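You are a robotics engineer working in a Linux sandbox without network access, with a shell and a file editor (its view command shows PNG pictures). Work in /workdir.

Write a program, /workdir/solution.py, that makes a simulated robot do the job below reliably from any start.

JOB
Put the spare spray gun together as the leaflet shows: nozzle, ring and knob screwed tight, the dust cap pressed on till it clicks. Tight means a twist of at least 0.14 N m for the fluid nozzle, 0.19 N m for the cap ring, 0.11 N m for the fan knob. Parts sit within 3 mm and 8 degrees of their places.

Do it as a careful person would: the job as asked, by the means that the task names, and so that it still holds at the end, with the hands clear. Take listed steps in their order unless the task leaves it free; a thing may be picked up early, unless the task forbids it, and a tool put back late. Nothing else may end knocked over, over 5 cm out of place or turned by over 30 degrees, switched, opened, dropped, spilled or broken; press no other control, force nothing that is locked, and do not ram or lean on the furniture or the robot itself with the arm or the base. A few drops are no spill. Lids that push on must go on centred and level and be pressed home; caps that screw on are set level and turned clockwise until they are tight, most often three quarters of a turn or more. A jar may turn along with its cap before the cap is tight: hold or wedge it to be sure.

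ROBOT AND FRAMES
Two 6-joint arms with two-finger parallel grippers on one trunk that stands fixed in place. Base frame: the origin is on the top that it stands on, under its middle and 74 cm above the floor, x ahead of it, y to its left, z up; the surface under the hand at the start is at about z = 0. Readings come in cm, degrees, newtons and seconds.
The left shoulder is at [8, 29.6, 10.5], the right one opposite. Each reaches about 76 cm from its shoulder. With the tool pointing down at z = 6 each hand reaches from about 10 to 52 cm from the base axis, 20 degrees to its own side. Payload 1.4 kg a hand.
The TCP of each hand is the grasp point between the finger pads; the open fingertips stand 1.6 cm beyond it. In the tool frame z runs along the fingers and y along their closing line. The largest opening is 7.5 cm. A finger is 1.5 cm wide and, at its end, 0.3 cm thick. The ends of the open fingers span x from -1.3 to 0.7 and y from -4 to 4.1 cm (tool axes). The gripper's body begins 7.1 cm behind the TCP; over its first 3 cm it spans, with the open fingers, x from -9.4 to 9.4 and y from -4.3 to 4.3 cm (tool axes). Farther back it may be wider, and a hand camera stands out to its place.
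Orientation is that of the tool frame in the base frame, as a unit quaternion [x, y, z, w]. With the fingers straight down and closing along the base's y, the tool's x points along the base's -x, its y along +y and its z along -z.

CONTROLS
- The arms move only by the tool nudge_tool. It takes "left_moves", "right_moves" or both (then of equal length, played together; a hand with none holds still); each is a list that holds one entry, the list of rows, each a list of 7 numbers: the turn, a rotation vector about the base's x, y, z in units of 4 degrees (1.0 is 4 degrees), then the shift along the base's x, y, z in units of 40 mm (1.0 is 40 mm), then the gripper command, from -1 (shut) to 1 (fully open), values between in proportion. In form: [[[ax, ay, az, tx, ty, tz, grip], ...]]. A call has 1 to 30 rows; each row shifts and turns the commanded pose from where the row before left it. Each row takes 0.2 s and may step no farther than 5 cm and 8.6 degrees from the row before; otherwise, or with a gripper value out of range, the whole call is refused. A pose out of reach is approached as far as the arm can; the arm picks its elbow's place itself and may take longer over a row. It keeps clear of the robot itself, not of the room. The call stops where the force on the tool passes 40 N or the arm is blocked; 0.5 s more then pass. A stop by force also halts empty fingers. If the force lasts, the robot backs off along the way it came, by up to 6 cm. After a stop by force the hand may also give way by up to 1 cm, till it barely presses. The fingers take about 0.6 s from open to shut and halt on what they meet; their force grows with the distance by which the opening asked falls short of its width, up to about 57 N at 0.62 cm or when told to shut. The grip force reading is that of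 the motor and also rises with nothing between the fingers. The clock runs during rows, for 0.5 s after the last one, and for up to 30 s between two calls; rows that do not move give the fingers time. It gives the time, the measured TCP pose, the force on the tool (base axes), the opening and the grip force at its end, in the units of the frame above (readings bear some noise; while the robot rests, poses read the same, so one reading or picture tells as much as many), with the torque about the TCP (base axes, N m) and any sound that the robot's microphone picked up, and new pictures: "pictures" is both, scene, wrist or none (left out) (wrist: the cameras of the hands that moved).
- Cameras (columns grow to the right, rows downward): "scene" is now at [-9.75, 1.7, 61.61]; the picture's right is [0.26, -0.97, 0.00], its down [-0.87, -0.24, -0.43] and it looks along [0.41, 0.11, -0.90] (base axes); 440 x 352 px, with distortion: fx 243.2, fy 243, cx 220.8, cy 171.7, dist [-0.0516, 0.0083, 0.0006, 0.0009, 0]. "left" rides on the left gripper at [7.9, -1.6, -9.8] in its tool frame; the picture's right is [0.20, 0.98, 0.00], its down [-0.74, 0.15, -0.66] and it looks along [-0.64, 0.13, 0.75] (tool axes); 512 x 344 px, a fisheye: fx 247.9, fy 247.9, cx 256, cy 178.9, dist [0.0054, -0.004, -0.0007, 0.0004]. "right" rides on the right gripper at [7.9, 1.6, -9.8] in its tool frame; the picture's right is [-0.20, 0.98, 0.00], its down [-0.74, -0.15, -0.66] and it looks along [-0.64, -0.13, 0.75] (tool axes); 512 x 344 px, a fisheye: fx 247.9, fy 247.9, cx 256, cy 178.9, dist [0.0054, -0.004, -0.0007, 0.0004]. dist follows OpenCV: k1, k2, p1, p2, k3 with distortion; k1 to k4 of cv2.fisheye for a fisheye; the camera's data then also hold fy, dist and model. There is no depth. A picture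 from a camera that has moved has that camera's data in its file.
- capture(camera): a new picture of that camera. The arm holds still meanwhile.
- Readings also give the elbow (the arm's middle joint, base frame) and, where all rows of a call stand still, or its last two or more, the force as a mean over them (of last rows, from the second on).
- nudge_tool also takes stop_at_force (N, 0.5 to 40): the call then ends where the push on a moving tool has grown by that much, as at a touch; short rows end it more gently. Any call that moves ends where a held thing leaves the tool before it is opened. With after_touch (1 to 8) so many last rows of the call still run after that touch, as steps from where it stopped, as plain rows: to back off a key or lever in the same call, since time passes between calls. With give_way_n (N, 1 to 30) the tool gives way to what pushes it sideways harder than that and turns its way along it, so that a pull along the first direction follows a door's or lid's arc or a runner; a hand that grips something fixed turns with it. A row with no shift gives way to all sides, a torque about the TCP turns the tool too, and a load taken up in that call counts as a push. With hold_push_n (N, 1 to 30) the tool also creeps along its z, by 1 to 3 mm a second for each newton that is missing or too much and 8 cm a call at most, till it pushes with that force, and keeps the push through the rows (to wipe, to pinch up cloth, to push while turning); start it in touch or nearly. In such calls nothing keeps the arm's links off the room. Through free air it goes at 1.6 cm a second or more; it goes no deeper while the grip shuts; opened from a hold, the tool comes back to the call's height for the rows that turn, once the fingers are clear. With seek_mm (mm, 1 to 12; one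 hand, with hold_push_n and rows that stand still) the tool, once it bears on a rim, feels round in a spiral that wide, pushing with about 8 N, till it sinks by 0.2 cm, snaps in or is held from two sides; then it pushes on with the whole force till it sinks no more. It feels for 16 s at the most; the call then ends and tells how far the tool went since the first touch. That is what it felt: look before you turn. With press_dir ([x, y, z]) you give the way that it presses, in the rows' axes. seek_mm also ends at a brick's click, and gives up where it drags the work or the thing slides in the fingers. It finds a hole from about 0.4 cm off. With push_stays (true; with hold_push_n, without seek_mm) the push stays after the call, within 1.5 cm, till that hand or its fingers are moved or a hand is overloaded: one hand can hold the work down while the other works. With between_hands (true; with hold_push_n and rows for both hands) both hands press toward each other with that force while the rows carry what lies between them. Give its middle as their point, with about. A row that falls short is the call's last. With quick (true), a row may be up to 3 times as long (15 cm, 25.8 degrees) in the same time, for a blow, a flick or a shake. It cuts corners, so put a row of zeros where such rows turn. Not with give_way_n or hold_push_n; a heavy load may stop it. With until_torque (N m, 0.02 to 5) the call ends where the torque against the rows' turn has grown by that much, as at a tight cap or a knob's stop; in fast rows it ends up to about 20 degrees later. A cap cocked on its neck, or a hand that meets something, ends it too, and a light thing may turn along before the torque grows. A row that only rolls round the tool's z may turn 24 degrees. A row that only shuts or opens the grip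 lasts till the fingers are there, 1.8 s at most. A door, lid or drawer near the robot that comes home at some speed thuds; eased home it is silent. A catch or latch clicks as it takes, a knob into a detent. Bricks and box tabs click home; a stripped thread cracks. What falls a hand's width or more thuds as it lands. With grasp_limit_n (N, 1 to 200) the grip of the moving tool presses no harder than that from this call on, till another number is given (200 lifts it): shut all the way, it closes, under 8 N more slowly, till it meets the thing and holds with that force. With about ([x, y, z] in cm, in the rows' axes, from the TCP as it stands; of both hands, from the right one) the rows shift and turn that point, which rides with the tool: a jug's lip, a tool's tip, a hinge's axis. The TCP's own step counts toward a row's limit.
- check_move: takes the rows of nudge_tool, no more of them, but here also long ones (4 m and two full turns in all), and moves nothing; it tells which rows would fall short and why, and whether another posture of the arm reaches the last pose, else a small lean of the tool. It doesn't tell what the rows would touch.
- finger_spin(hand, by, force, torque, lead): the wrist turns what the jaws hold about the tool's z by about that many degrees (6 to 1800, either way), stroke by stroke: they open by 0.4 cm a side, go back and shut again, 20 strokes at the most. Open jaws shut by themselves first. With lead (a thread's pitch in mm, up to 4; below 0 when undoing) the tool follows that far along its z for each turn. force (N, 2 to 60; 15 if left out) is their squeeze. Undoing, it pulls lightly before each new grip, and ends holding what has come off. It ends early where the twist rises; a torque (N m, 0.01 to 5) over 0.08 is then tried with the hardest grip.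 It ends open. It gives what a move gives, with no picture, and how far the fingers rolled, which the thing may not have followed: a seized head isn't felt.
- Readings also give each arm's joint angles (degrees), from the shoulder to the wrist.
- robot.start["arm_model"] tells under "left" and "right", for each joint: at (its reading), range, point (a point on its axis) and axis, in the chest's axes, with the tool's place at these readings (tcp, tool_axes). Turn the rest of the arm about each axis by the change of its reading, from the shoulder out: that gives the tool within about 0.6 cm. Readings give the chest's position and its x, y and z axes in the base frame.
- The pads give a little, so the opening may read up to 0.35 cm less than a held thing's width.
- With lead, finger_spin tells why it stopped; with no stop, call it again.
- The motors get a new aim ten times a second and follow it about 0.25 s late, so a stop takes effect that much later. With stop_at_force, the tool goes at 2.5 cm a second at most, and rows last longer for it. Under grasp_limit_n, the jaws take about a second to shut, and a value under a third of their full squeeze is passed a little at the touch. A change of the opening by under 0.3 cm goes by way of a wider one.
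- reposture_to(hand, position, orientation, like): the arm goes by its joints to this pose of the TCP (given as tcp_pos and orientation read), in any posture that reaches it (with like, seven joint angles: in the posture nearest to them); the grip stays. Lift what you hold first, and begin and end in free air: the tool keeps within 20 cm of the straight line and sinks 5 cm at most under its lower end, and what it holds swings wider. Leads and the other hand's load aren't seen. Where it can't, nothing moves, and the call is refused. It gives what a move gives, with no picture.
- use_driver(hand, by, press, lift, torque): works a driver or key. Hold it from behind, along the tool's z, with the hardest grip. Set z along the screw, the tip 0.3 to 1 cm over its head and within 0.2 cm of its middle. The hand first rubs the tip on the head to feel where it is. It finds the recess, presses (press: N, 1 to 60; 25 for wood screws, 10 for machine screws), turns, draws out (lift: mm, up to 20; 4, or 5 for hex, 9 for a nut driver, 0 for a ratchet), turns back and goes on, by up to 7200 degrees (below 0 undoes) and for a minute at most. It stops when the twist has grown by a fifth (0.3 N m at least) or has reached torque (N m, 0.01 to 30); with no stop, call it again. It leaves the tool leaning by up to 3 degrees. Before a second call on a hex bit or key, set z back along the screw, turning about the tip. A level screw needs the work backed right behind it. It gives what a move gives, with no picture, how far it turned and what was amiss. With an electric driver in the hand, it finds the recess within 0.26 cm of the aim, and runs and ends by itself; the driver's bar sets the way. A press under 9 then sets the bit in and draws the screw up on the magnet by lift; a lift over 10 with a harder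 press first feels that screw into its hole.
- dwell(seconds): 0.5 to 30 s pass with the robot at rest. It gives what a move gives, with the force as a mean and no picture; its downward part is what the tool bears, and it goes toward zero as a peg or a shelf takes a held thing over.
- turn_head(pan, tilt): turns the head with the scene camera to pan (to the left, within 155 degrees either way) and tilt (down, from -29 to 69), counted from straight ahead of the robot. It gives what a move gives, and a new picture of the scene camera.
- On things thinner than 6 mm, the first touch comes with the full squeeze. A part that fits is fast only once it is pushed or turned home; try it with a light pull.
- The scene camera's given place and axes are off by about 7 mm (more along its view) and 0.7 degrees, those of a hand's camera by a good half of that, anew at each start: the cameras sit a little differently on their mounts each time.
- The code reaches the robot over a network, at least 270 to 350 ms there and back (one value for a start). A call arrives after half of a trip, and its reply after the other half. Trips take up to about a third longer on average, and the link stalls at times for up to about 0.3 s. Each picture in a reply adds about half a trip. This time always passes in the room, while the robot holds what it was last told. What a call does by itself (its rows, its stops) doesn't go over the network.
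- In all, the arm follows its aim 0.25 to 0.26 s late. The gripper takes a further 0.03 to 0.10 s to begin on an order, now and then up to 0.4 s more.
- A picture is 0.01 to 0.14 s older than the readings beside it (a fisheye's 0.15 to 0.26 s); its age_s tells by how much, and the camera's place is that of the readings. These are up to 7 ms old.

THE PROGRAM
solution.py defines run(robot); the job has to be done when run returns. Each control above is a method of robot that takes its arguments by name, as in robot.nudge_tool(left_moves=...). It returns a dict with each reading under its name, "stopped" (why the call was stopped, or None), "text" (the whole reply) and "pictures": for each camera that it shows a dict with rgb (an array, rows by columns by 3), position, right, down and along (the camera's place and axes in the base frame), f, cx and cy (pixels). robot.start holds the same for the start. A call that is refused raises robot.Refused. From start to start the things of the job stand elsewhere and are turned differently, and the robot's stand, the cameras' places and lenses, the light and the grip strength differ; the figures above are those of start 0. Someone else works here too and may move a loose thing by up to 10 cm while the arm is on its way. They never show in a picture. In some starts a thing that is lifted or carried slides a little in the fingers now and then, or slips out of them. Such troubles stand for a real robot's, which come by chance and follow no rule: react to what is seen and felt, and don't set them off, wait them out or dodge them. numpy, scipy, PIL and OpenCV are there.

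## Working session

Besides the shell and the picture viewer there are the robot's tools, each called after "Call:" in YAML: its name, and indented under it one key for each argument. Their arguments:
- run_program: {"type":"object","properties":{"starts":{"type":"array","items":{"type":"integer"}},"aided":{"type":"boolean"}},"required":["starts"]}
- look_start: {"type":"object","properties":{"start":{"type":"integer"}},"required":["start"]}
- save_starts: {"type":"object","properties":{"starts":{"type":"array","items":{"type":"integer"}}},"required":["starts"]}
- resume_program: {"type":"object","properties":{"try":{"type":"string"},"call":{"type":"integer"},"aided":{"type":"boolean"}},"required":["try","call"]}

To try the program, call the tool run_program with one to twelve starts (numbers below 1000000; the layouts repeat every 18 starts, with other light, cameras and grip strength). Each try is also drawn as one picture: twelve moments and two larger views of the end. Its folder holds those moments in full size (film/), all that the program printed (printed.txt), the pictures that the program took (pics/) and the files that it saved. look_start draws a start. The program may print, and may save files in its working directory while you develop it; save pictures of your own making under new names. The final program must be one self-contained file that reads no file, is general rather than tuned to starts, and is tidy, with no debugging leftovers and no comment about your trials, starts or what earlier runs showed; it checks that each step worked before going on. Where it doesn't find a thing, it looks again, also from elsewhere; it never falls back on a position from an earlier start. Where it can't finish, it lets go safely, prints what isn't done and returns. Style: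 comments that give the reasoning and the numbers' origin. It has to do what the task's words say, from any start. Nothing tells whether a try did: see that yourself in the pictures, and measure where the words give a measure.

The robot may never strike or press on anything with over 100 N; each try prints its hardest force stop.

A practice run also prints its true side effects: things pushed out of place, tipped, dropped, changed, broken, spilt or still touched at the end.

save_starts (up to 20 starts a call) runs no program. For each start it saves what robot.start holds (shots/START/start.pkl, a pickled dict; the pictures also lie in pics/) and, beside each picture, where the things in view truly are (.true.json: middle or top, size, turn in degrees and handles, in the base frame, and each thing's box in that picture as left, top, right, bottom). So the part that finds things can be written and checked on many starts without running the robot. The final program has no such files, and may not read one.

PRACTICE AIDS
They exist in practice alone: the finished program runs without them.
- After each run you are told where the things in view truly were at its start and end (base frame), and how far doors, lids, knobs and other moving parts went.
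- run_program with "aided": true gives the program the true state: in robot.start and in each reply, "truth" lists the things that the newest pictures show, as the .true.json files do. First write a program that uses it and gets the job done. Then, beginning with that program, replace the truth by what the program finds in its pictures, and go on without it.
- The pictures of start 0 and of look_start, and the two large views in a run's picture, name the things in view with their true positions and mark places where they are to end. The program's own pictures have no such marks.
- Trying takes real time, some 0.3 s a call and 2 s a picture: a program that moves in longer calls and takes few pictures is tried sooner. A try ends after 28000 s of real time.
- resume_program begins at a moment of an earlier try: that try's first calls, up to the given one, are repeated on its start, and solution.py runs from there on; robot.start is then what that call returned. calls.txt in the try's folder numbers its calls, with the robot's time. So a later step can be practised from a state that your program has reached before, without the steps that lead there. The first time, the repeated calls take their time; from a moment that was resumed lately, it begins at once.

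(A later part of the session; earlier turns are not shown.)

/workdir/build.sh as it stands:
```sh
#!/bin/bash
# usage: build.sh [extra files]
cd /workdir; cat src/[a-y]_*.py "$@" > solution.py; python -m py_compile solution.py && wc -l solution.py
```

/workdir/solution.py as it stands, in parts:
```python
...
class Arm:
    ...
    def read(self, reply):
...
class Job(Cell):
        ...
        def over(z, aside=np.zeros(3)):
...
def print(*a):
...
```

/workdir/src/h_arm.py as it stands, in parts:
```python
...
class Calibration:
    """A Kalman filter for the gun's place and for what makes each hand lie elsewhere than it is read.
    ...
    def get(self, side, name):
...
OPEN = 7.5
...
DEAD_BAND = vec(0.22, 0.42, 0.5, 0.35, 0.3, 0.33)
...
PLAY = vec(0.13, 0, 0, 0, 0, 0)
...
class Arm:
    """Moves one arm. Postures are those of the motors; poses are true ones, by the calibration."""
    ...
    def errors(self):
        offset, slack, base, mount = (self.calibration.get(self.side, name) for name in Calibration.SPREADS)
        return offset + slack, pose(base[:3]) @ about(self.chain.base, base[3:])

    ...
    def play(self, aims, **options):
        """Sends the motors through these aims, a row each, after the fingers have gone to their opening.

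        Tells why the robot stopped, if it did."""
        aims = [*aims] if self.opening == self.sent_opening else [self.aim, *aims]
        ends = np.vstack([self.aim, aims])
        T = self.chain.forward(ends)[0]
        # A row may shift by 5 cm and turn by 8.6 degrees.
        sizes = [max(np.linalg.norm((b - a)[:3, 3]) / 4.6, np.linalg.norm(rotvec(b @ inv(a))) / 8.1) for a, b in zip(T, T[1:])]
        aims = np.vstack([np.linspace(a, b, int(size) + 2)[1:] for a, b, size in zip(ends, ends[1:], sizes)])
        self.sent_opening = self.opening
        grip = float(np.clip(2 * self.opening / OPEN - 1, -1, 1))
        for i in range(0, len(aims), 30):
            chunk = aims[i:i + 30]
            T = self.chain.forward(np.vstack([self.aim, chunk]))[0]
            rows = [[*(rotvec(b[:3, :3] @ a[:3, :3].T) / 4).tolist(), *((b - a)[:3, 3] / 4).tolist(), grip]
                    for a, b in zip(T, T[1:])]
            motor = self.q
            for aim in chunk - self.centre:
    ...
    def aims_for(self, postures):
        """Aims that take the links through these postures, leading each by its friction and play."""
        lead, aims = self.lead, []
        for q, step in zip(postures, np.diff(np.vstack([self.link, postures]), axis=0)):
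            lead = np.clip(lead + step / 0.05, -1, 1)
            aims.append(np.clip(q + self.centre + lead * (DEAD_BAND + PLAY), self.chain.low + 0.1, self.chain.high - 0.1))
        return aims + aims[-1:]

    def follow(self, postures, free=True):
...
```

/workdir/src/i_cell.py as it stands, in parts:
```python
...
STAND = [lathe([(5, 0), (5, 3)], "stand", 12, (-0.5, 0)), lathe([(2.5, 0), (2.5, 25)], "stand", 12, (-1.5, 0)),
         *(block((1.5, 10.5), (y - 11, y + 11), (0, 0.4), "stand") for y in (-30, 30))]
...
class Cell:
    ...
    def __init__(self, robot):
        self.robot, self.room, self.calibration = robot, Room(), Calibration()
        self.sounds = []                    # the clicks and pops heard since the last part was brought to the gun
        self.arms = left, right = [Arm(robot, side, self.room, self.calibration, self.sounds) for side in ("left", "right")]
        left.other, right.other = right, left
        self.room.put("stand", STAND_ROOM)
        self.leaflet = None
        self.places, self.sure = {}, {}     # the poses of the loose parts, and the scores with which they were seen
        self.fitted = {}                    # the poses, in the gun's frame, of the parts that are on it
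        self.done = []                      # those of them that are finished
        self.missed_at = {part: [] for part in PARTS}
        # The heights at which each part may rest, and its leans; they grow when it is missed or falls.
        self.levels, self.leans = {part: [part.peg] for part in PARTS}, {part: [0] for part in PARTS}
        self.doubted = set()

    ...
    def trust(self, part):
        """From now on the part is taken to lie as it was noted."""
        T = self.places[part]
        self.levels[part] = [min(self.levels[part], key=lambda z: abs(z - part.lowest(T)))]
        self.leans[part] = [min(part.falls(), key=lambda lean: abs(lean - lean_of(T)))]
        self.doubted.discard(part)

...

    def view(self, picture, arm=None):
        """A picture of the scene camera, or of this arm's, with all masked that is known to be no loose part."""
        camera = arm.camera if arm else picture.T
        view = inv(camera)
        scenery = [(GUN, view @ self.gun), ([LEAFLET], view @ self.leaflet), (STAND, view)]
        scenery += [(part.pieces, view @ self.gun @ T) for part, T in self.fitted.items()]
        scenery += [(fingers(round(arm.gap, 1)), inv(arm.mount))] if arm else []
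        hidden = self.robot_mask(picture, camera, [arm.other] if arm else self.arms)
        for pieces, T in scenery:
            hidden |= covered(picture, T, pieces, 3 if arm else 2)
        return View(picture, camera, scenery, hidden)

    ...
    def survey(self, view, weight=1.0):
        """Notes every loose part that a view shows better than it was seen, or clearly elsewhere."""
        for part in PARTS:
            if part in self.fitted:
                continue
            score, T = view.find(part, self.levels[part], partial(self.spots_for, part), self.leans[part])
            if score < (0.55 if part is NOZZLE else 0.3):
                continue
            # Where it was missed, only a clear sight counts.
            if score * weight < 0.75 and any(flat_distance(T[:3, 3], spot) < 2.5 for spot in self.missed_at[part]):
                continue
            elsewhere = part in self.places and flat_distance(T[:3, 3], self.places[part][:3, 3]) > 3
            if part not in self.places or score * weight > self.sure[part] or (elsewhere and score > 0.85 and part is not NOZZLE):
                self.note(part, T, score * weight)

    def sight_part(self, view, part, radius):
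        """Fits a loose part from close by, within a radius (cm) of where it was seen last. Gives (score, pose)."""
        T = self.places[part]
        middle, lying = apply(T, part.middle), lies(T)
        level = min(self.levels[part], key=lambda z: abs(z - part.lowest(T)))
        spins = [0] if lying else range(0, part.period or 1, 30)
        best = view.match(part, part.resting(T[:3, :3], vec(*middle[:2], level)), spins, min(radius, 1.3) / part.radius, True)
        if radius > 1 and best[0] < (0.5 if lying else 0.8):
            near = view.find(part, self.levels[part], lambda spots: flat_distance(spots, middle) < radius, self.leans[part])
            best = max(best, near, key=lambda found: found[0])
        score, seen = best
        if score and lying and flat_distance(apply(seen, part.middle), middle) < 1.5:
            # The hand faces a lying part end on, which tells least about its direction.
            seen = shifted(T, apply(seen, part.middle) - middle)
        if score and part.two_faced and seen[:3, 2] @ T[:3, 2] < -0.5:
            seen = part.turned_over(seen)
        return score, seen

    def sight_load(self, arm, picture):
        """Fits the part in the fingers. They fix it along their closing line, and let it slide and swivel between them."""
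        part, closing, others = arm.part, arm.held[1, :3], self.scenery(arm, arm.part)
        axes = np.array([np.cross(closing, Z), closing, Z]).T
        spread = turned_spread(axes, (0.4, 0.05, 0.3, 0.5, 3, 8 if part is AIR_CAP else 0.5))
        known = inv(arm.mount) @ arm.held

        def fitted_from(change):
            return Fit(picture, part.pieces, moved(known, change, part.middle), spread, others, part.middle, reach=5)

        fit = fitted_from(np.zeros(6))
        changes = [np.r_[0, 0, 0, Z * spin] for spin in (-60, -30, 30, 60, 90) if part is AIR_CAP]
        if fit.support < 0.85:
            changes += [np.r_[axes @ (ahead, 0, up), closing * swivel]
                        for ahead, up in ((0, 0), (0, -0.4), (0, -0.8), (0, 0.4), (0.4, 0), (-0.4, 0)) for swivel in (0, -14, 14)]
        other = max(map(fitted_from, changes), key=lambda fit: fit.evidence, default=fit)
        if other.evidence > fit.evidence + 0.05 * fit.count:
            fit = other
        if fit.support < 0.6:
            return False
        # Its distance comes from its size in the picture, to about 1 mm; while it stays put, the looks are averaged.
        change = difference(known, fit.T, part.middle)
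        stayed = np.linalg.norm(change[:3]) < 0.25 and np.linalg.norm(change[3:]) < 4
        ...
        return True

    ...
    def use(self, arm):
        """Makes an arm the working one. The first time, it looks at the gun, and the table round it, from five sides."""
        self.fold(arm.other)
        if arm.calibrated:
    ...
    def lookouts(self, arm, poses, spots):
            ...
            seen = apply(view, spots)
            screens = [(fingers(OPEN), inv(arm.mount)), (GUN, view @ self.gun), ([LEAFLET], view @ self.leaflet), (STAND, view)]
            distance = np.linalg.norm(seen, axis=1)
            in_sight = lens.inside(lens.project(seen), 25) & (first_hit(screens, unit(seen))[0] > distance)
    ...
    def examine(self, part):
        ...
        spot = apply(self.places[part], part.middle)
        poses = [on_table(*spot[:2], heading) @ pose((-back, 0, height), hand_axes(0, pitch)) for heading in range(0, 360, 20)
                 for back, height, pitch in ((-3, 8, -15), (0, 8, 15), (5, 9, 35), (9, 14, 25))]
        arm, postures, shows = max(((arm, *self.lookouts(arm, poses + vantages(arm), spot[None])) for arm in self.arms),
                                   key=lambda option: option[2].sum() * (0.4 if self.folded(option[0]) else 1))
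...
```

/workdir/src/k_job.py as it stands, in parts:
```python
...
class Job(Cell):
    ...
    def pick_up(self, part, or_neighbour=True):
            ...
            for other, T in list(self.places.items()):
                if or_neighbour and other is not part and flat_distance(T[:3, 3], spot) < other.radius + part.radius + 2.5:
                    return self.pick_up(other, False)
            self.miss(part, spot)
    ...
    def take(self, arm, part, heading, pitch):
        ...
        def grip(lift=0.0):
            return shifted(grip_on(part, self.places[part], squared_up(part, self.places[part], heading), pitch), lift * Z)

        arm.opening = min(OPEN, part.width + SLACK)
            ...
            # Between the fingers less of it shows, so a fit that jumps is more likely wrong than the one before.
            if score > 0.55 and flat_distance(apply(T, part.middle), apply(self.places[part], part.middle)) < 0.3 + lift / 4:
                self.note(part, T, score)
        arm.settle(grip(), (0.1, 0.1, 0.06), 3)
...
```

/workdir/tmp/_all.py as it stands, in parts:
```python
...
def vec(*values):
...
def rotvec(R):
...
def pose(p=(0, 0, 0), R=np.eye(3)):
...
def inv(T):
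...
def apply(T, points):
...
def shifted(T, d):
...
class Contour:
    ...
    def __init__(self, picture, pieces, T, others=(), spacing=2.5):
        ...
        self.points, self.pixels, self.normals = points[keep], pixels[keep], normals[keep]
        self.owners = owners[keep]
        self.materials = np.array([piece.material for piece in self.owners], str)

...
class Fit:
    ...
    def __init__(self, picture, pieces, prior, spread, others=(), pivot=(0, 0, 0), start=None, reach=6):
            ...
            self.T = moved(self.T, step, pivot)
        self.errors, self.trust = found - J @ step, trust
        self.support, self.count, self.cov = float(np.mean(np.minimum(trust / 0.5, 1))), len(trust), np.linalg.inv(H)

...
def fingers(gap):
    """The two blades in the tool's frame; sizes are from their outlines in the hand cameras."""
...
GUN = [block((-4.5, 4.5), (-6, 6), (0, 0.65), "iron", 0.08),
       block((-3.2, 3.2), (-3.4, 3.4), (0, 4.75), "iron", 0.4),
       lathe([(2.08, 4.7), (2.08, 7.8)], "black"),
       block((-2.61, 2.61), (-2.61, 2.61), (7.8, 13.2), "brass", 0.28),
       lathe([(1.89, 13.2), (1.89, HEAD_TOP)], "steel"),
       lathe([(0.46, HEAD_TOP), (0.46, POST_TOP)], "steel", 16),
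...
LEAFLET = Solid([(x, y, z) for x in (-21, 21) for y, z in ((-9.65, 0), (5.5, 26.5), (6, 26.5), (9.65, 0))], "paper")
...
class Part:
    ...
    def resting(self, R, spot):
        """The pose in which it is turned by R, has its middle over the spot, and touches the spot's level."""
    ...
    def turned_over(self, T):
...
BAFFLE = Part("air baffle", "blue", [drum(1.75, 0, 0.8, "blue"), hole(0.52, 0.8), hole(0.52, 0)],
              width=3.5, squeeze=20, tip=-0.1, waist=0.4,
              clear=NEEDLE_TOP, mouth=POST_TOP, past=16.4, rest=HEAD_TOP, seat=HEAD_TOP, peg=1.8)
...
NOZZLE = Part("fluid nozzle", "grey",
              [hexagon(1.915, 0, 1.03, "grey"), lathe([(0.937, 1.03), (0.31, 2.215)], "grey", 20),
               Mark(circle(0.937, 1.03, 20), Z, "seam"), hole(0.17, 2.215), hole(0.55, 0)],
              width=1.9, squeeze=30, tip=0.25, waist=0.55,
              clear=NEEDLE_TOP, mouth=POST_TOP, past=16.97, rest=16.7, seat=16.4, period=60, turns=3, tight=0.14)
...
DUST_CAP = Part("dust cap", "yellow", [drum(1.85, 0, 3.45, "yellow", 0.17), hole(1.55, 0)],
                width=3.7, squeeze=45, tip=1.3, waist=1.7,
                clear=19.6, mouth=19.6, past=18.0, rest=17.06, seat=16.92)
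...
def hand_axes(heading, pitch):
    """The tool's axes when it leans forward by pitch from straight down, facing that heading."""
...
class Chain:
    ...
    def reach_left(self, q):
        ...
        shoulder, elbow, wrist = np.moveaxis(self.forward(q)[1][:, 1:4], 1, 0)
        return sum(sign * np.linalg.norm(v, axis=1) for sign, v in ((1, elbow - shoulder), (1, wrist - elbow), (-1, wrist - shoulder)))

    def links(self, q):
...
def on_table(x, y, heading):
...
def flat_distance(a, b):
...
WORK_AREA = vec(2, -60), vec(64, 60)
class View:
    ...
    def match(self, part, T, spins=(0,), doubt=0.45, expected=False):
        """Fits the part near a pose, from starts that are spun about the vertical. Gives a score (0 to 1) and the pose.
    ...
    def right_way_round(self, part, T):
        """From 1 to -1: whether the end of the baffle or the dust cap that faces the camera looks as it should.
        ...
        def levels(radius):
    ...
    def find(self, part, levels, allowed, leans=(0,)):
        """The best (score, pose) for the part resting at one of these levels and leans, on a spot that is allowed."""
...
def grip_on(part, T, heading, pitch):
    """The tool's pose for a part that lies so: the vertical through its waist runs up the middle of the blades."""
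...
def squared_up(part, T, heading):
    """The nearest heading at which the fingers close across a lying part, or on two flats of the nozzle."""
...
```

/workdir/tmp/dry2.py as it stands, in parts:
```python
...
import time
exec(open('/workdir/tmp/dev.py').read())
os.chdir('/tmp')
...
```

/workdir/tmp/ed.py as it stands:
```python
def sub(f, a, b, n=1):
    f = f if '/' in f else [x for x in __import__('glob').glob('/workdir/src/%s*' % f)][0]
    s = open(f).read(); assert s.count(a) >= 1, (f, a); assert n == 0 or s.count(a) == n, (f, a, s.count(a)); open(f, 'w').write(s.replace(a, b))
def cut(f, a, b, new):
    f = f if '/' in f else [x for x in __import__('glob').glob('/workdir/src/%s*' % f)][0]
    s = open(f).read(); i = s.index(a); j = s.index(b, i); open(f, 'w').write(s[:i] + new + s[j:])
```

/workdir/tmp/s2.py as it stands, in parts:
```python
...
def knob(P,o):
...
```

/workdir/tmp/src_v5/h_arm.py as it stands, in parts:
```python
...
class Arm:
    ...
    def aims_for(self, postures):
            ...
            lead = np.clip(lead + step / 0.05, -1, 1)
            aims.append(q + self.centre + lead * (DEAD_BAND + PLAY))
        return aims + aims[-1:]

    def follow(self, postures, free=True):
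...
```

```bash
cd /workdir; cat src/g_find.py
```

```text
# ---------------------------------------------------------------- finding things

def on_table(x, y, heading):
    return pose((x, y, 0), turn(Z * heading))


def flat_distance(a, b):
    return np.linalg.norm((a - b)[..., :2], axis=-1)


def onto_plane(picture, camera, pixels, z):
    """Where the rays of these pixels meet the level plane at height z."""
    rays = picture.rays(pixels) @ camera[:3, :3].T
    return camera[:3, 3] + rays * ((z - camera[2, 3]) / np.minimum(rays[..., 2], -1e-3))[..., None]


def brass_likeness(picture):
    r, g, b = np.moveaxis(cv2.GaussianBlur(picture.rgb, (0, 0), 0.8), -1, 0)
    warm = (r + g) / 2
    return np.clip(((warm - b) / (warm + 10) - 0.22) / 0.15, 0, 1) * (g > 0.65 * r)


def placed_points(points, places):
    """Points of a thing, for many places (x, y, heading) on the table."""
    c, s = (f(np.radians(places[:, 2:])) for f in (np.cos, np.sin))
    x, y, z = points.T
    return np.stack([places[:, :1] + c * x - s * y, places[:, 1:2] + s * x + c * y, np.tile(z, (len(places), 1))], -1)


def grid(*ranges):
    return np.stack(np.meshgrid(*[np.arange(*r) for r in ranges], indexing="ij"), -1).reshape(-1, len(ranges))


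def find_leaflet(picture, camera, hidden):
    """The leaflet's pose and how well its print correlates there. hidden marks the robot's pixels."""
    shade = np.array([["#+.".index(c) for c in row] for row in LEAFLET_PRINT], np.float32)
    row, column = np.indices(shade.shape)
    up = 30.4 - 1.5 * (row + 0.5)
    face = np.stack([column - 20.5, -9.65 + 0.5 * up, 0.866 * up], -1)
    view = inv(camera)

    def scores(places, blur, stride):
        grey = cv2.GaussianBlur(picture.rgb.mean(-1), (0, 0), blur)
        model = cv2.GaussianBlur(shade, (0, 0), blur / 3)[::stride, ::2].ravel()
        pixels = picture.project(apply(view, placed_points(face[::stride, ::2].reshape(-1, 3), places)))
        u, v = np.moveaxis(np.clip(np.rint(pixels), 0, picture.size - 1).astype(int), -1, 0)
        seen = picture.inside(pixels, 0) & ~hidden[v, u]
        n = seen.sum(1, keepdims=True) + 1e-6
        a, b = ((w - (w * seen).sum(1, keepdims=True) / n) * seen for w in (grey[v, u], model))
        return (a * b).sum(1) / np.sqrt((a * a).sum(1) * (b * b).sum(1) + 1e-6) * (n[:, 0] / len(model)) ** 0.3

    places = grid((30, 80, 2.0), (-50, 60, 2.0), (-150, -20, 6.0))
    coarse = np.concatenate([scores(chunk, 3.5, 2) for chunk in np.array_split(places, 20)])
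    best = (-1, None)
    for place in places[np.argsort(-coarse)[:8]]:
        for step, blur in ((1, 2.2), (0.5, 1.2), (0.25, 1.2)):
            near = place + grid((-2, 3), (-2, 3), (-2, 3)) * vec(1, 1, 2) * step
            score = scores(near, blur, 1)
            place = near[score.argmax()]
        best = max(best, (score.max(), place), key=lambda found: found[0])
    return on_table(*best[1]), best[0]


def find_gun(picture, camera, hidden):
    """The gun's pose and the support of its outline: it is sought under each patch of brass colour."""
    brass = brass_likeness(picture) * ~hidden
    count, _, stats, middles = cv2.connectedComponentsWithStats((brass > 0.5).astype(np.uint8))
    grey = picture.rgb.mean(-1)
    likeness = {"brass": brass, "iron": np.clip(2.2 - 2.2 * grey / np.median(grey), 0, 1)}
    view, best = inv(camera), (None, 0.0)
    for i in np.argsort(-stats[1:, cv2.CC_STAT_AREA])[:4] + 1:
        spot = onto_plane(picture, camera, middles[i], 10.5)
        for heading in range(-90, 121, 15):
            prior = view @ on_table(*spot[:2], heading)
            start = slide_to_edges(picture, GUN, prior, reach=5, likeness=likeness)
            fit = Fit(picture, GUN, prior, (2, 2, 0.8, 0.7, 0.7, 10), start=start, reach=4)
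            brass_edge = fit.contour.materials == "brass"
            inside = picture.sample(fit.contour.pixels - 2 * fit.contour.normals, brass)[brass_edge]
            score = fit.support * (0.5 + 0.5 * min(1, 2 * inside.sum() / max(len(inside), 1)))
            if score > best[1]:
                T = camera @ fit.T
                best = on_table(T[0, 3], T[1, 3], bearing(T[:, 0])), score
    return best


def covered(picture, T, pieces, grow=0):
    """The pixels of a shape whose pose in the camera's frame is T."""
    mask = np.zeros(picture.rgb.shape[:2], np.uint8)
    for piece in pieces:
        corners = piece.outline(inv(T)[:3, 3]) if isinstance(piece, Solid) else piece.points
        if len(corners) < 16:
            corners = np.linspace(corners, np.roll(corners, -1, 0), 6, endpoint=False, axis=1).reshape(-1, 3)
        seen = apply(T, corners)
        pixels = np.rint(picture.project(seen[seen[:, 2] > -0.3 * np.linalg.norm(seen, axis=1)])).astype(np.int32)
        if len(pixels) > 2:
            cv2.fillPoly(mask, [pixels], 1)
    return cv2.dilate(mask, np.ones((2 * grow + 1,) * 2)) > 0


def ramp(value, low, high):
    return np.clip((value - low) / (high - low), 0, 1)


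# Hue (degrees), its tolerance, and the saturations from which a colour begins to count and counts fully.
# They were measured against the table's colour.
HUES = {"blue": (-105, 25, 0.08, 0.18), "red": (28, 11, 0.2, 0.35), "yellow": (74, 13, 0.17, 0.28),
        "gold": (70, 14, 0.05, 0.12), "brown": (45, 13, 0.06, 0.13)}
WORK_AREA = vec(2, -60), vec(64, 60)


class View:
    """A picture from a known place, in which to find parts. Its colours are taken against the table's.

    scenery: the known things, as (pieces, pose in the camera's frame); hidden: the pixels that they cover."""

    def __init__(self, picture, camera, scenery, hidden):
        self.picture, self.camera, self.scenery = picture, camera, scenery
        self.pixels = np.moveaxis(np.indices(hidden.shape)[::-1], 0, -1).astype(float)
        self.rays = picture.rays(self.pixels[::2, ::2]) @ camera[:3, :3].T
        self.shown = ~hidden & picture.inside(self.pixels, 0)
        soft = cv2.GaussianBlur(picture.rgb, (0, 0), 0.7) + 6
        samples = soft[::2, ::2][self.over_table(0)[1]]
        samples = np.log(samples if len(samples) > 200 else soft[self.shown])
        table = np.median(samples, 0)
        for width in (0.08, 0.04, 0.025):
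            d = samples - table
            weight = np.exp(-0.5 * (d.var(1) * 3 / width ** 2 + (d.mean(1) / 0.25) ** 2)) + 1e-12
            table = weight @ samples / weight.sum()
        colour = soft / np.exp(table).astype(np.float32)
        self.level = colour.mean(-1)
        r, g, b = np.moveaxis(colour, -1, 0) / (3 * self.level)
        self.hue, self.saturation = np.degrees(np.arctan2((r + g) / 2 - b, r - g)), np.hypot((r + g) / 2 - b, r - g)
        small = np.clip(np.where(self.shown, self.level, 0.9)[::3, ::3] * 128, 0, 255).astype(np.uint8)
        around = cv2.medianBlur(small, 25 if picture.fisheye else 9).astype(np.float32) / 128
        self.contrast = self.level / cv2.resize(around + 0.01, hidden.shape[::-1])
        # Things have crisp edges; the table and the shadows on it have none.
        shade = np.log(self.level + 0.15)
        self.detail = cv2.GaussianBlur(np.abs(cv2.GaussianBlur(shade, (0, 0), 0.7) - cv2.GaussianBlur(shade, (0, 0), 1.8)), (0, 0), 1)
        self.board = self.likeness("brown")
        self.bare = ramp(self.saturation, 0.06, 0.035) * ramp(self.level, 0.35, 0.5) * ramp(self.level, 1.35, 1.2)

    def over_table(self, z):
        """For every other pixel: its spot at height z, and whether that shows and is within the arms' reach."""
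        spots = self.camera[:3, 3] + self.rays * ((z - self.camera[2, 3]) / np.minimum(self.rays[..., 2:], -1e-3))
        return spots, self.shown[::2, ::2] & np.all((spots[..., :2] > WORK_AREA[0]) & (spots[..., :2] < WORK_AREA[1]), -1)

    def likeness(self, colour, over_board=False):
        if colour in HUES:
            hue, width, low, high = HUES[colour]
            return ramp(np.abs(wrap(self.hue - hue)), 1.6 * width, 0.8 * width) * ramp(self.saturation, low, high)
        plain = ramp(self.saturation, 0.1, 0.05)
        if colour == "black":
            return plain * ramp(self.level, 0.55, 0.35)
        if colour == "white":
            if not over_board:
                return plain * ramp(self.contrast, 1.1, 1.3)
            return ramp(self.saturation, 0.13, 0.07) * ramp(self.level, 0.45, 0.75) * self.board_outline()
        return ramp(self.detail, 0.005, 0.02)

    def board_outline(self):
        """The pixels within the outline of the largest patch of the peg board's colour."""
        mask = np.zeros(self.shown.shape, np.uint8)
        patches = cv2.findContours(((self.board > 0.5) & self.shown).astype(np.uint8), cv2.RETR_EXTERNAL, cv2.CHAIN_APPROX_SIMPLE)[0]
        if patches:
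            cv2.fillPoly(mask, [cv2.convexHull(max(patches, key=cv2.contourArea))], 1)
        return cv2.erode(mask, np.ones((3, 3)))

    def blobs(self, part, z, allowed):
        """Spots where a patch of the part's size has its colour and the surroundings have not, best first."""
        spots, usable = self.over_table(z + part.height / 2)
        usable[usable] = allowed(spots[usable])
        spots, (u, v) = spots[usable], self.pixels[::2, ::2][usable].T
        size = np.sqrt(part.radius * (part.radius + part.height) / 2) * self.picture.f[0]
        size = size / np.linalg.norm(spots - self.camera[:3, 3], axis=1)
        likeness, shown = self.likeness(part.colour, z > 0), self.shown | (part is NOZZLE)
        sums = [cv2.integral(image.astype(np.float32)) for image in (likeness * shown, shown)]

        def total(half):
            u0, u1 = (np.clip(np.rint(u + 0.5 + s * half), 0, self.picture.size[0]).astype(int) for s in (-1, 1))
            v0, v1 = (np.clip(np.rint(v + 0.5 + s * half), 0, self.picture.size[1]).astype(int) for s in (-1, 1))
            return np.array([s[v1, u1] - s[v0, u1] - s[v1, u0] + s[v0, u0] for s in sums])

        halo = 3 * (part is NOZZLE)
        inner, outer = total(0.8 * size + halo / 3), total(1.7 * size + 1.5 * halo) - total(1.1 * size + halo)
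        response = inner[0] / (0.7 * inner[1] + 0.3 * (1.6 * size) ** 2 + 1) - outer[0] / (outer[1] + 1)
        while len(response) and response.max() > 0.12:
            best = response.argmax()
            yield spots[best] * (1, 1, 0) + z * Z
            response[np.hypot(u - u[best], v - v[best]) < 2 * size[best]] = 0

    def match(self, part, T, spins=(0,), doubt=0.45, expected=False):
        """Fits the part near a pose, from starts that are spun about the vertical. Gives a score (0 to 1) and the pose.

        doubt: how far off (in the part's radii) it may be; expected: it was seen there before.
        The score weighs its edges, and its colour inside against outside."""
        view, fits, raised = inv(self.camera), [], part.lowest(T) > BOARD_TOP / 2
        likeness, middle, lying = self.likeness(part.colour, raised), apply(T, part.middle), lies(T)
        size = part.radius * self.picture.f[0] / np.linalg.norm(middle - self.camera[:3, 3])
        for spin in spins if size > 9 or lying else spins[:1]:
            spun = about(middle, Z * spin) @ T
            start = slide_to_edges(self.picture, part.pieces, view @ spun, self.scenery, int(size * doubt) + 2,
                                   {part.colour: likeness * (part is not NOZZLE)})
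            spread = turned_spread(spun[:3, :3].T, (3, 3, 0.2, 0.7, 0.7, 20 if part.period or lying else 0.1))
            spread[5, 5] += 30 ** 2 * (lying and part is AIR_CAP)
            fits.append(Fit(self.picture, part.pieces, view @ spun, spread, self.scenery, part.middle, start, reach=3))
        fit = max(fits, key=lambda fit: fit.evidence)
        away = cv2.distanceTransform((~covered(self.picture, fit.T, part.solids)).astype(np.uint8), cv2.DIST_L2, 3)
        inside, rim = self.shown & (away == 0), self.shown & (away > 1.5) & (away < 0.3 * size + 3.5)
        holes = [piece for piece in part.pieces if piece.material == "hole" and piece.faces(inv(fit.T)[:3, 3])]
        body = inside & ~covered(self.picture, fit.T, holes)
        if min(body.sum(), rim.sum()) < 5:
            return 0.0, None
        ground = (self.board if raised else self.bare)[rim].mean()
        score = (fit.support * ramp(inside.sum() / size ** 2 / (1 + part.height / part.radius), 0.12, 0.75)
                 * ramp(ground, 0.1, 0.5 if raised else 0.8))
        if part is NOZZLE:
            # Its colour is nearly the table's, so it has to be the one crisp thing in smooth surroundings.
            beyond = (away > 4) & (away < 0.4 * size + 7) & (self.shown | (not expected))
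            around = np.percentile(np.r_[self.detail[beyond], 0], 50 if expected else 85)
            score *= ramp(around / np.percentile(self.detail[inside], 70), 0.7, 0.3)
            score *= ramp(inside.sum() / size ** 2, 1.5, 2.5) * ramp(self.saturation[inside].mean(), 0.07, 0.045)
            score *= ramp(np.median(self.contrast[inside]), 0.35, 0.5)
        else:
            score *= ramp(likeness[body].mean() - likeness[rim].mean(), 0, 0.35 if part is SEAL else 0.6)
        return score, self.camera @ fit.T

    def right_way_round(self, part, T):
        """From 1 to -1: whether the end of the baffle or the dust cap that faces the camera looks as it should.

        The ten holes in the baffle's top make the brightness swing by 0.12 or more; its underside stays under 0.02.
        The dust cap's middle is 0.85 to 1.05 times as bright as its rim at the top, and 0.3 to 0.55 at the mouth."""
        eye = unit(apply(inv(T), self.camera[:3, 3]) - part.middle)

        def levels(radius):
            ring = circle(radius, part.height * (eye[2] > 0), 90)
            return self.picture.sample(self.picture.project(apply(inv(self.camera) @ T, ring)), self.level)

        if part is BAFFLE:
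            waves = np.abs(np.fft.rfft(levels(1.32)))
            top = ramp(2 * waves[10] / waves[0], 0.02, 0.07)
        else:
            top = ramp(np.median(levels(0.75)) / np.median(levels(1.7)), 0.55, 0.85)
        return np.sign(eye[2]) * ramp(abs(eye[2]), 0.2, 0.4) * (2 * top - 1)

    def find(self, part, levels, allowed, leans=(0,)):
        """The best (score, pose) for the part resting at one of these levels and leans, on a spot that is allowed."""
        best = 0.0, None
        for z in levels:
            for spot, _ in zip(self.blobs(part, z, allowed), range(6 if len(leans) == 1 else 3)):
                for lean in leans if z <= BOARD_TOP else [0]:
                    spins = range(0, 360 if lean % 180 else part.period or 1, 30)
                    found = self.match(part, part.resting(part.leaning(lean), spot), spins)
                    best = max(best, found, key=lambda found: found[0])
                if best[0] > 0.8:
                    return best
        return best


def likeliest_lie(part, views, levels, leans, spot):
    """The (score, pose) for a part near a spot that suits all these views best."""
    def near(spots):
        return flat_distance(spots, spot) < 4

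    guesses = [view.find(part, levels, near, [lean]) for view in views for lean in leans]
    best = 0.0, None
    for T in [T for score, T in guesses if score > 0.15]:
        found = [(view, *view.match(part, T, doubt=0.5, expected=True)) for view in views]
        found = [(view, score, seen) for view, score, seen in found if score > 0.1]
        if not found:
            continue
        # Of the fits, the one counts whose axis agrees best with the others'.
        axis = sum(score * seen[:3, 2] for _, score, seen in found)
        T = max(found, key=lambda fit: fit[2][:3, 2] @ axis + 0.005 * fit[1])[2]
        if part in (BAFFLE, DUST_CAP) and sum(score * view.right_way_round(part, seen) for view, score, seen in found) < 0:
            T = part.turned_over(T)
        score = sum(score for _, score, _ in found) / len(views)
        best = max(best, (score, T), key=lambda found: found[0])
    return best
```

```bash
cd /workdir; python - <<'EOF'
p='src/a_geom.py'; s=open(p).read()
s='''"""Puts the spare spray gun together: air baffle, seal, fluid nozzle, air cap, cap ring, dust cap, fan knob.

The head's camera finds the gun and the leaflet. The hands' cameras find the parts by their colours, and place
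them by laying models of their shapes on the pictures' edges. The arms are soft and lie up to a centimetre from
where they are read, so each picture of the gun also corrects a model of these errors, and the last millimetres
are steered by pictures that show the gun and the part in the fingers together.

Every step is checked: a grip by the fingers' opening, a seat by its height and by sight, a thread by its twist,
the dust cap by its click. A part that was moved or has slipped is sought anew, and stood up if it has fallen over.

Lengths are in cm, angles in degrees, forces in N, twists in N m.
"""

import re
'''+s
open(p,'w').write(s)
EOF
./build.sh; python -m pyflakes solution.py 2>&1 | head; awk 'length>120{print FILENAME":"FNR": "length}' src/*.py; python - <<'EOF'
import ast,re
s=open('/workdir/solution.py').read(); t=ast.parse(s)
names=[n.name for n in ast.walk(t) if isinstance(n,(ast.FunctionDef,ast.ClassDef))]
names+=[x.id for n in t.body if isinstance(n,ast.Assign) for tt in n.targets for x in ast.walk(tt) if isinstance(x,ast.Name)]
names+=[n.attr for n in ast.walk(t) if isinstance(n,ast.Attribute) and isinstance(n.ctx,ast.Store)]
names+=[a.asname or a.name for n in ast.walk(t) if isinstance(n,(ast.Import,ast.ImportFrom)) for a in n.names]
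loads=[n.id for n in ast.walk(t) if isinstance(n,ast.Name) and isinstance(n.ctx,ast.Load)]+[n.attr for n in ast.walk(t) if isinstance(n,ast.Attribute) and isinstance(n.ctx,ast.Load)]
print(sorted({n for n in names if n not in loads}))
# unused locals / args
for f in ast.walk(t):
    if isinstance(f,ast.FunctionDef):
        st={n.id for n in ast.walk(f) if isinstance(n,ast.Name) and isinstance(n.ctx,ast.Store)}|{a.arg for a in f.args.args}
        ld={n.id for n in ast.walk(f) if isinstance(n,ast.Name) and isinstance(n.ctx,ast.Load)}
        if st-ld-{'_','self'}: print(f.name, st-ld-{'_','self'})
EOF
```

```text
2376 solution.py
python3.13: No module named pyflakes
src/e_kin.py:87: 135
src/g_find.py:140: 134
src/g_find.py:147: 122
src/g_find.py:165: 133
src/g_find.py:276: 123
src/h_arm.py:168: 127
src/h_arm.py:208: 122
src/i_cell.py:28: 124
src/i_cell.py:188: 130
src/i_cell.py:197: 126
src/i_cell.py:199: 124
src/i_cell.py:210: 123
src/i_cell.py:223: 130
src/i_cell.py:304: 121
src/i_cell.py:337: 128
src/i_cell.py:373: 126
src/k_job.py:52: 123
src/k_job.py:66: 123
src/k_job.py:90: 125
['__init__', 'run']
find_gun {'count'}
errors {'mount'}
```

```bash
cd /workdir; grep -n "\.errors\b\|\.trust\b\|\.owners" src/*.py | grep -v "errors()" ; cat > tmp/e1.py <<'EOF'
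import sys; sys.path.insert(0,'/workdir/tmp')
from ed import *
sub('b_', "        self.errors, self.trust = found - J @ step, trust\n", "")
sub('b_', '''        self.owners = owners[keep]
        self.materials = np.array([piece.material for piece in self.owners], str)''', '''        self.materials = np.array([piece.material for piece in owners[keep]], str)''')
sub('g_', "    count, _, stats, middles =", "    _, _, stats, middles =")
sub('h_', '''        offset, slack, base, mount = (self.calibration.get(self.side, name) for name in Calibration.SPREADS)
''', '''        """What has to be added to the joints' readings, and the motion from the arm's read base to its true one."""
        offset, slack, base = (self.calibration.get(self.side, name) for name in ("offset", "slack", "base"))
''')
sub('e_', '''        return sum(sign * np.linalg.norm(v, axis=1) for sign, v in ((1, elbow - shoulder), (1, wrist - elbow), (-1, wrist - shoulder)))
''', '''        upper, fore, both = np.linalg.norm([elbow - shoulder, wrist - elbow, wrist - shoulder], axis=2)
        return upper + fore - both
''')
sub('g_', '''        self.detail = cv2.GaussianBlur(np.abs(cv2.GaussianBlur(shade, (0, 0), 0.7) - cv2.GaussianBlur(shade, (0, 0), 1.8)), (0, 0), 1)
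''', '''        fine, coarse = (cv2.GaussianBlur(shade, (0, 0), blur) for blur in (0.7, 1.8))
        self.detail = cv2.GaussianBlur(np.abs(fine - coarse), (0, 0), 1)
''')
sub('g_', '''        return spots, self.shown[::2, ::2] & np.all((spots[..., :2] > WORK_AREA[0]) & (spots[..., :2] < WORK_AREA[1]), -1)
''', '''        within = np.all((spots[..., :2] > WORK_AREA[0]) & (spots[..., :2] < WORK_AREA[1]), -1)
        return spots, self.shown[::2, ::2] & within
''')
sub('g_', '''        mask = np.zeros(self.shown.shape, np.uint8)
        patches = cv2.findContours(((self.board > 0.5) & self.shown).astype(np.uint8), cv2.RETR_EXTERNAL, cv2.CHAIN_APPROX_SIMPLE)[0]
''', '''        mask, brown = np.zeros(self.shown.shape, np.uint8), (self.board > 0.5) & self.shown
        patches = cv2.findContours(brown.astype(np.uint8), cv2.RETR_EXTERNAL, cv2.CHAIN_APPROX_SIMPLE)[0]
''')
sub('g_', '''        if part in (BAFFLE, DUST_CAP) and sum(score * view.right_way_round(part, seen) for view, score, seen in found) < 0:
            T = part.turned_over(T)
''', '''        if part in (BAFFLE, DUST_CAP):
            votes = sum(score * view.right_way_round(part, seen) for view, score, seen in found)
            T = part.turned_over(T) if votes < 0 else T
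''')
sub('h_', '''        sizes = [max(np.linalg.norm((b - a)[:3, 3]) / 4.6, np.linalg.norm(rotvec(b @ inv(a))) / 8.1) for a, b in zip(T, T[1:])]
''', '''        sizes = [max(np.linalg.norm((b - a)[:3, 3]) / 4.6, np.linalg.norm(rotvec(b @ inv(a))) / 8.1)
                 for a, b in zip(T, T[1:])]
''')
sub('h_', '''            aims.append(np.clip(q + self.centre + lead * (DEAD_BAND + PLAY), self.chain.low + 0.1, self.chain.high - 0.1))
        return aims + aims[-1:]
''', '''            aims.append(q + self.centre + lead * (DEAD_BAND + PLAY))
        return np.clip(aims + aims[-1:], self.chain.low + 0.1, self.chain.high - 0.1)
''')
sub('i_', '''        self.arms = left, right = [Arm(robot, side, self.room, self.calibration, self.sounds) for side in ("left", "right")]
        left.other, right.other = right, left
''', '''        left, right = (Arm(robot, side, self.room, self.calibration, self.sounds) for side in ("left", "right"))
        self.arms, left.other, right.other = (left, right), right, left
''')
sub('i_', '''            if part not in self.places or score * weight > self.sure[part] or (elsewhere and score > 0.85 and part is not NOZZLE):
''', '''            moved_there = elsewhere and score > 0.85 and part is not NOZZLE
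            if part not in self.places or score * weight > self.sure[part] or moved_there:
''')
sub('i_', '''        best = view.match(part, part.resting(T[:3, :3], vec(*middle[:2], level)), spins, min(radius, 1.3) / part.radius, True)
''', '''        expected = part.resting(T[:3, :3], vec(*middle[:2], level))
        best = view.match(part, expected, spins, min(radius, 1.3) / part.radius, True)
''')
sub('i_', '''            near = view.find(part, self.levels[part], lambda spots: flat_distance(spots, middle) < radius, self.leans[part])
''', '''            near = view.find(part, self.levels[part], lambda spots: flat_distance(spots, middle) < radius,
                             self.leans[part])
''')
sub('i_', '''"""Fits the part in the fingers. They fix it along their closing line, and let it slide and swivel between them."""''',
 '''"""Fits the part in the fingers. They fix it along their closing line, but let it slide and swivel."""''')
sub('i_', '''                        for ahead, up in ((0, 0), (0, -0.4), (0, -0.8), (0, 0.4), (0.4, 0), (-0.4, 0)) for swivel in (0, -14, 14)]
''', '''                        for ahead, up in ((0, 0), (0, -0.4), (0, -0.8), (0, 0.4), (0.4, 0), (-0.4, 0))
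                        for swivel in (0, -14, 14)]
''')
sub('i_', '''"""Makes an arm the working one. The first time, it looks at the gun, and the table round it, from five sides."""''',
 '''"""Makes an arm the working one. The first time, it looks at the gun and round it from five sides."""''')
sub('i_', '''            screens = [(fingers(OPEN), inv(arm.mount)), (GUN, view @ self.gun), ([LEAFLET], view @ self.leaflet), (STAND, view)]
''', '''            screens = [(fingers(OPEN), inv(arm.mount)), *self.fixtures(view)]
''')
sub('i_', '''        scenery = [(GUN, view @ self.gun), ([LEAFLET], view @ self.leaflet), (STAND, view)]
        scenery += [(part.pieces, view @ self.gun @ T) for part, T in self.fitted.items()]
''', '''        scenery = self.fixtures(view) + [(part.pieces, view @ self.gun @ T) for part, T in self.fitted.items()]
''')
sub('i_', '''    def view(self, picture, arm=None):''', '''    def fixtures(self, view):
        return [(GUN, view @ self.gun), ([LEAFLET], view @ self.leaflet), (STAND, view)]

    def view(self, picture, arm=None):''')
sub('i_', '''        poses = [on_table(*spot[:2], heading) @ pose((-back, 0, height), hand_axes(0, pitch)) for heading in range(0, 360, 20)
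                 for back''', '''        poses = [on_table(*spot[:2], heading) @ pose((-back, 0, height), hand_axes(0, pitch))
                 for heading in range(0, 360, 20)
                 for back''')
sub('k_', '''                if or_neighbour and other is not part and flat_distance(T[:3, 3], spot) < other.radius + part.radius + 2.5:
''', '''                between_them = flat_distance(T[:3, 3], spot) - other.radius - part.radius
                if or_neighbour and other is not part and between_them < 2.5:
''')
sub('k_', '''            return shifted(grip_on(part, self.places[part], squared_up(part, self.places[part], heading), pitch), lift * Z)
''', '''            T = self.places[part]
            return shifted(grip_on(part, T, squared_up(part, T, heading), pitch), lift * Z)
''')
sub('k_', '''            if score > 0.55 and flat_distance(apply(T, part.middle), apply(self.places[part], part.middle)) < 0.3 + lift / 4:
''', '''            before = apply(self.places[part], part.middle)
            if score > 0.55 and flat_distance(apply(T, part.middle), before) < 0.3 + lift / 4:
''')
EOF
python tmp/e1.py; ./build.sh; awk 'length>120{print FILENAME":"FNR": "length}' src/*.py; cd tmp; python dry2.py 3 | tail -1
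```

```text
src/b_fit.py:48:        self.owners = owners[keep]
src/b_fit.py:49:        self.materials = np.array([piece.material for piece in self.owners], str)
src/b_fit.py:127:        self.errors, self.trust = found - J @ step, trust
src/i_cell.py:391:        self.trust(part)
src/k_job.py:171:            self.trust(part)
2390 solution.py
3 calls 378 time 862 cpu 20 relays 0 limits 0 [] 
```

```bash
cd /workdir; ./build.sh; cp solution.py tmp/final_a.py; cp -r src tmp/src_v6
```

```text
2390 solution.py
```

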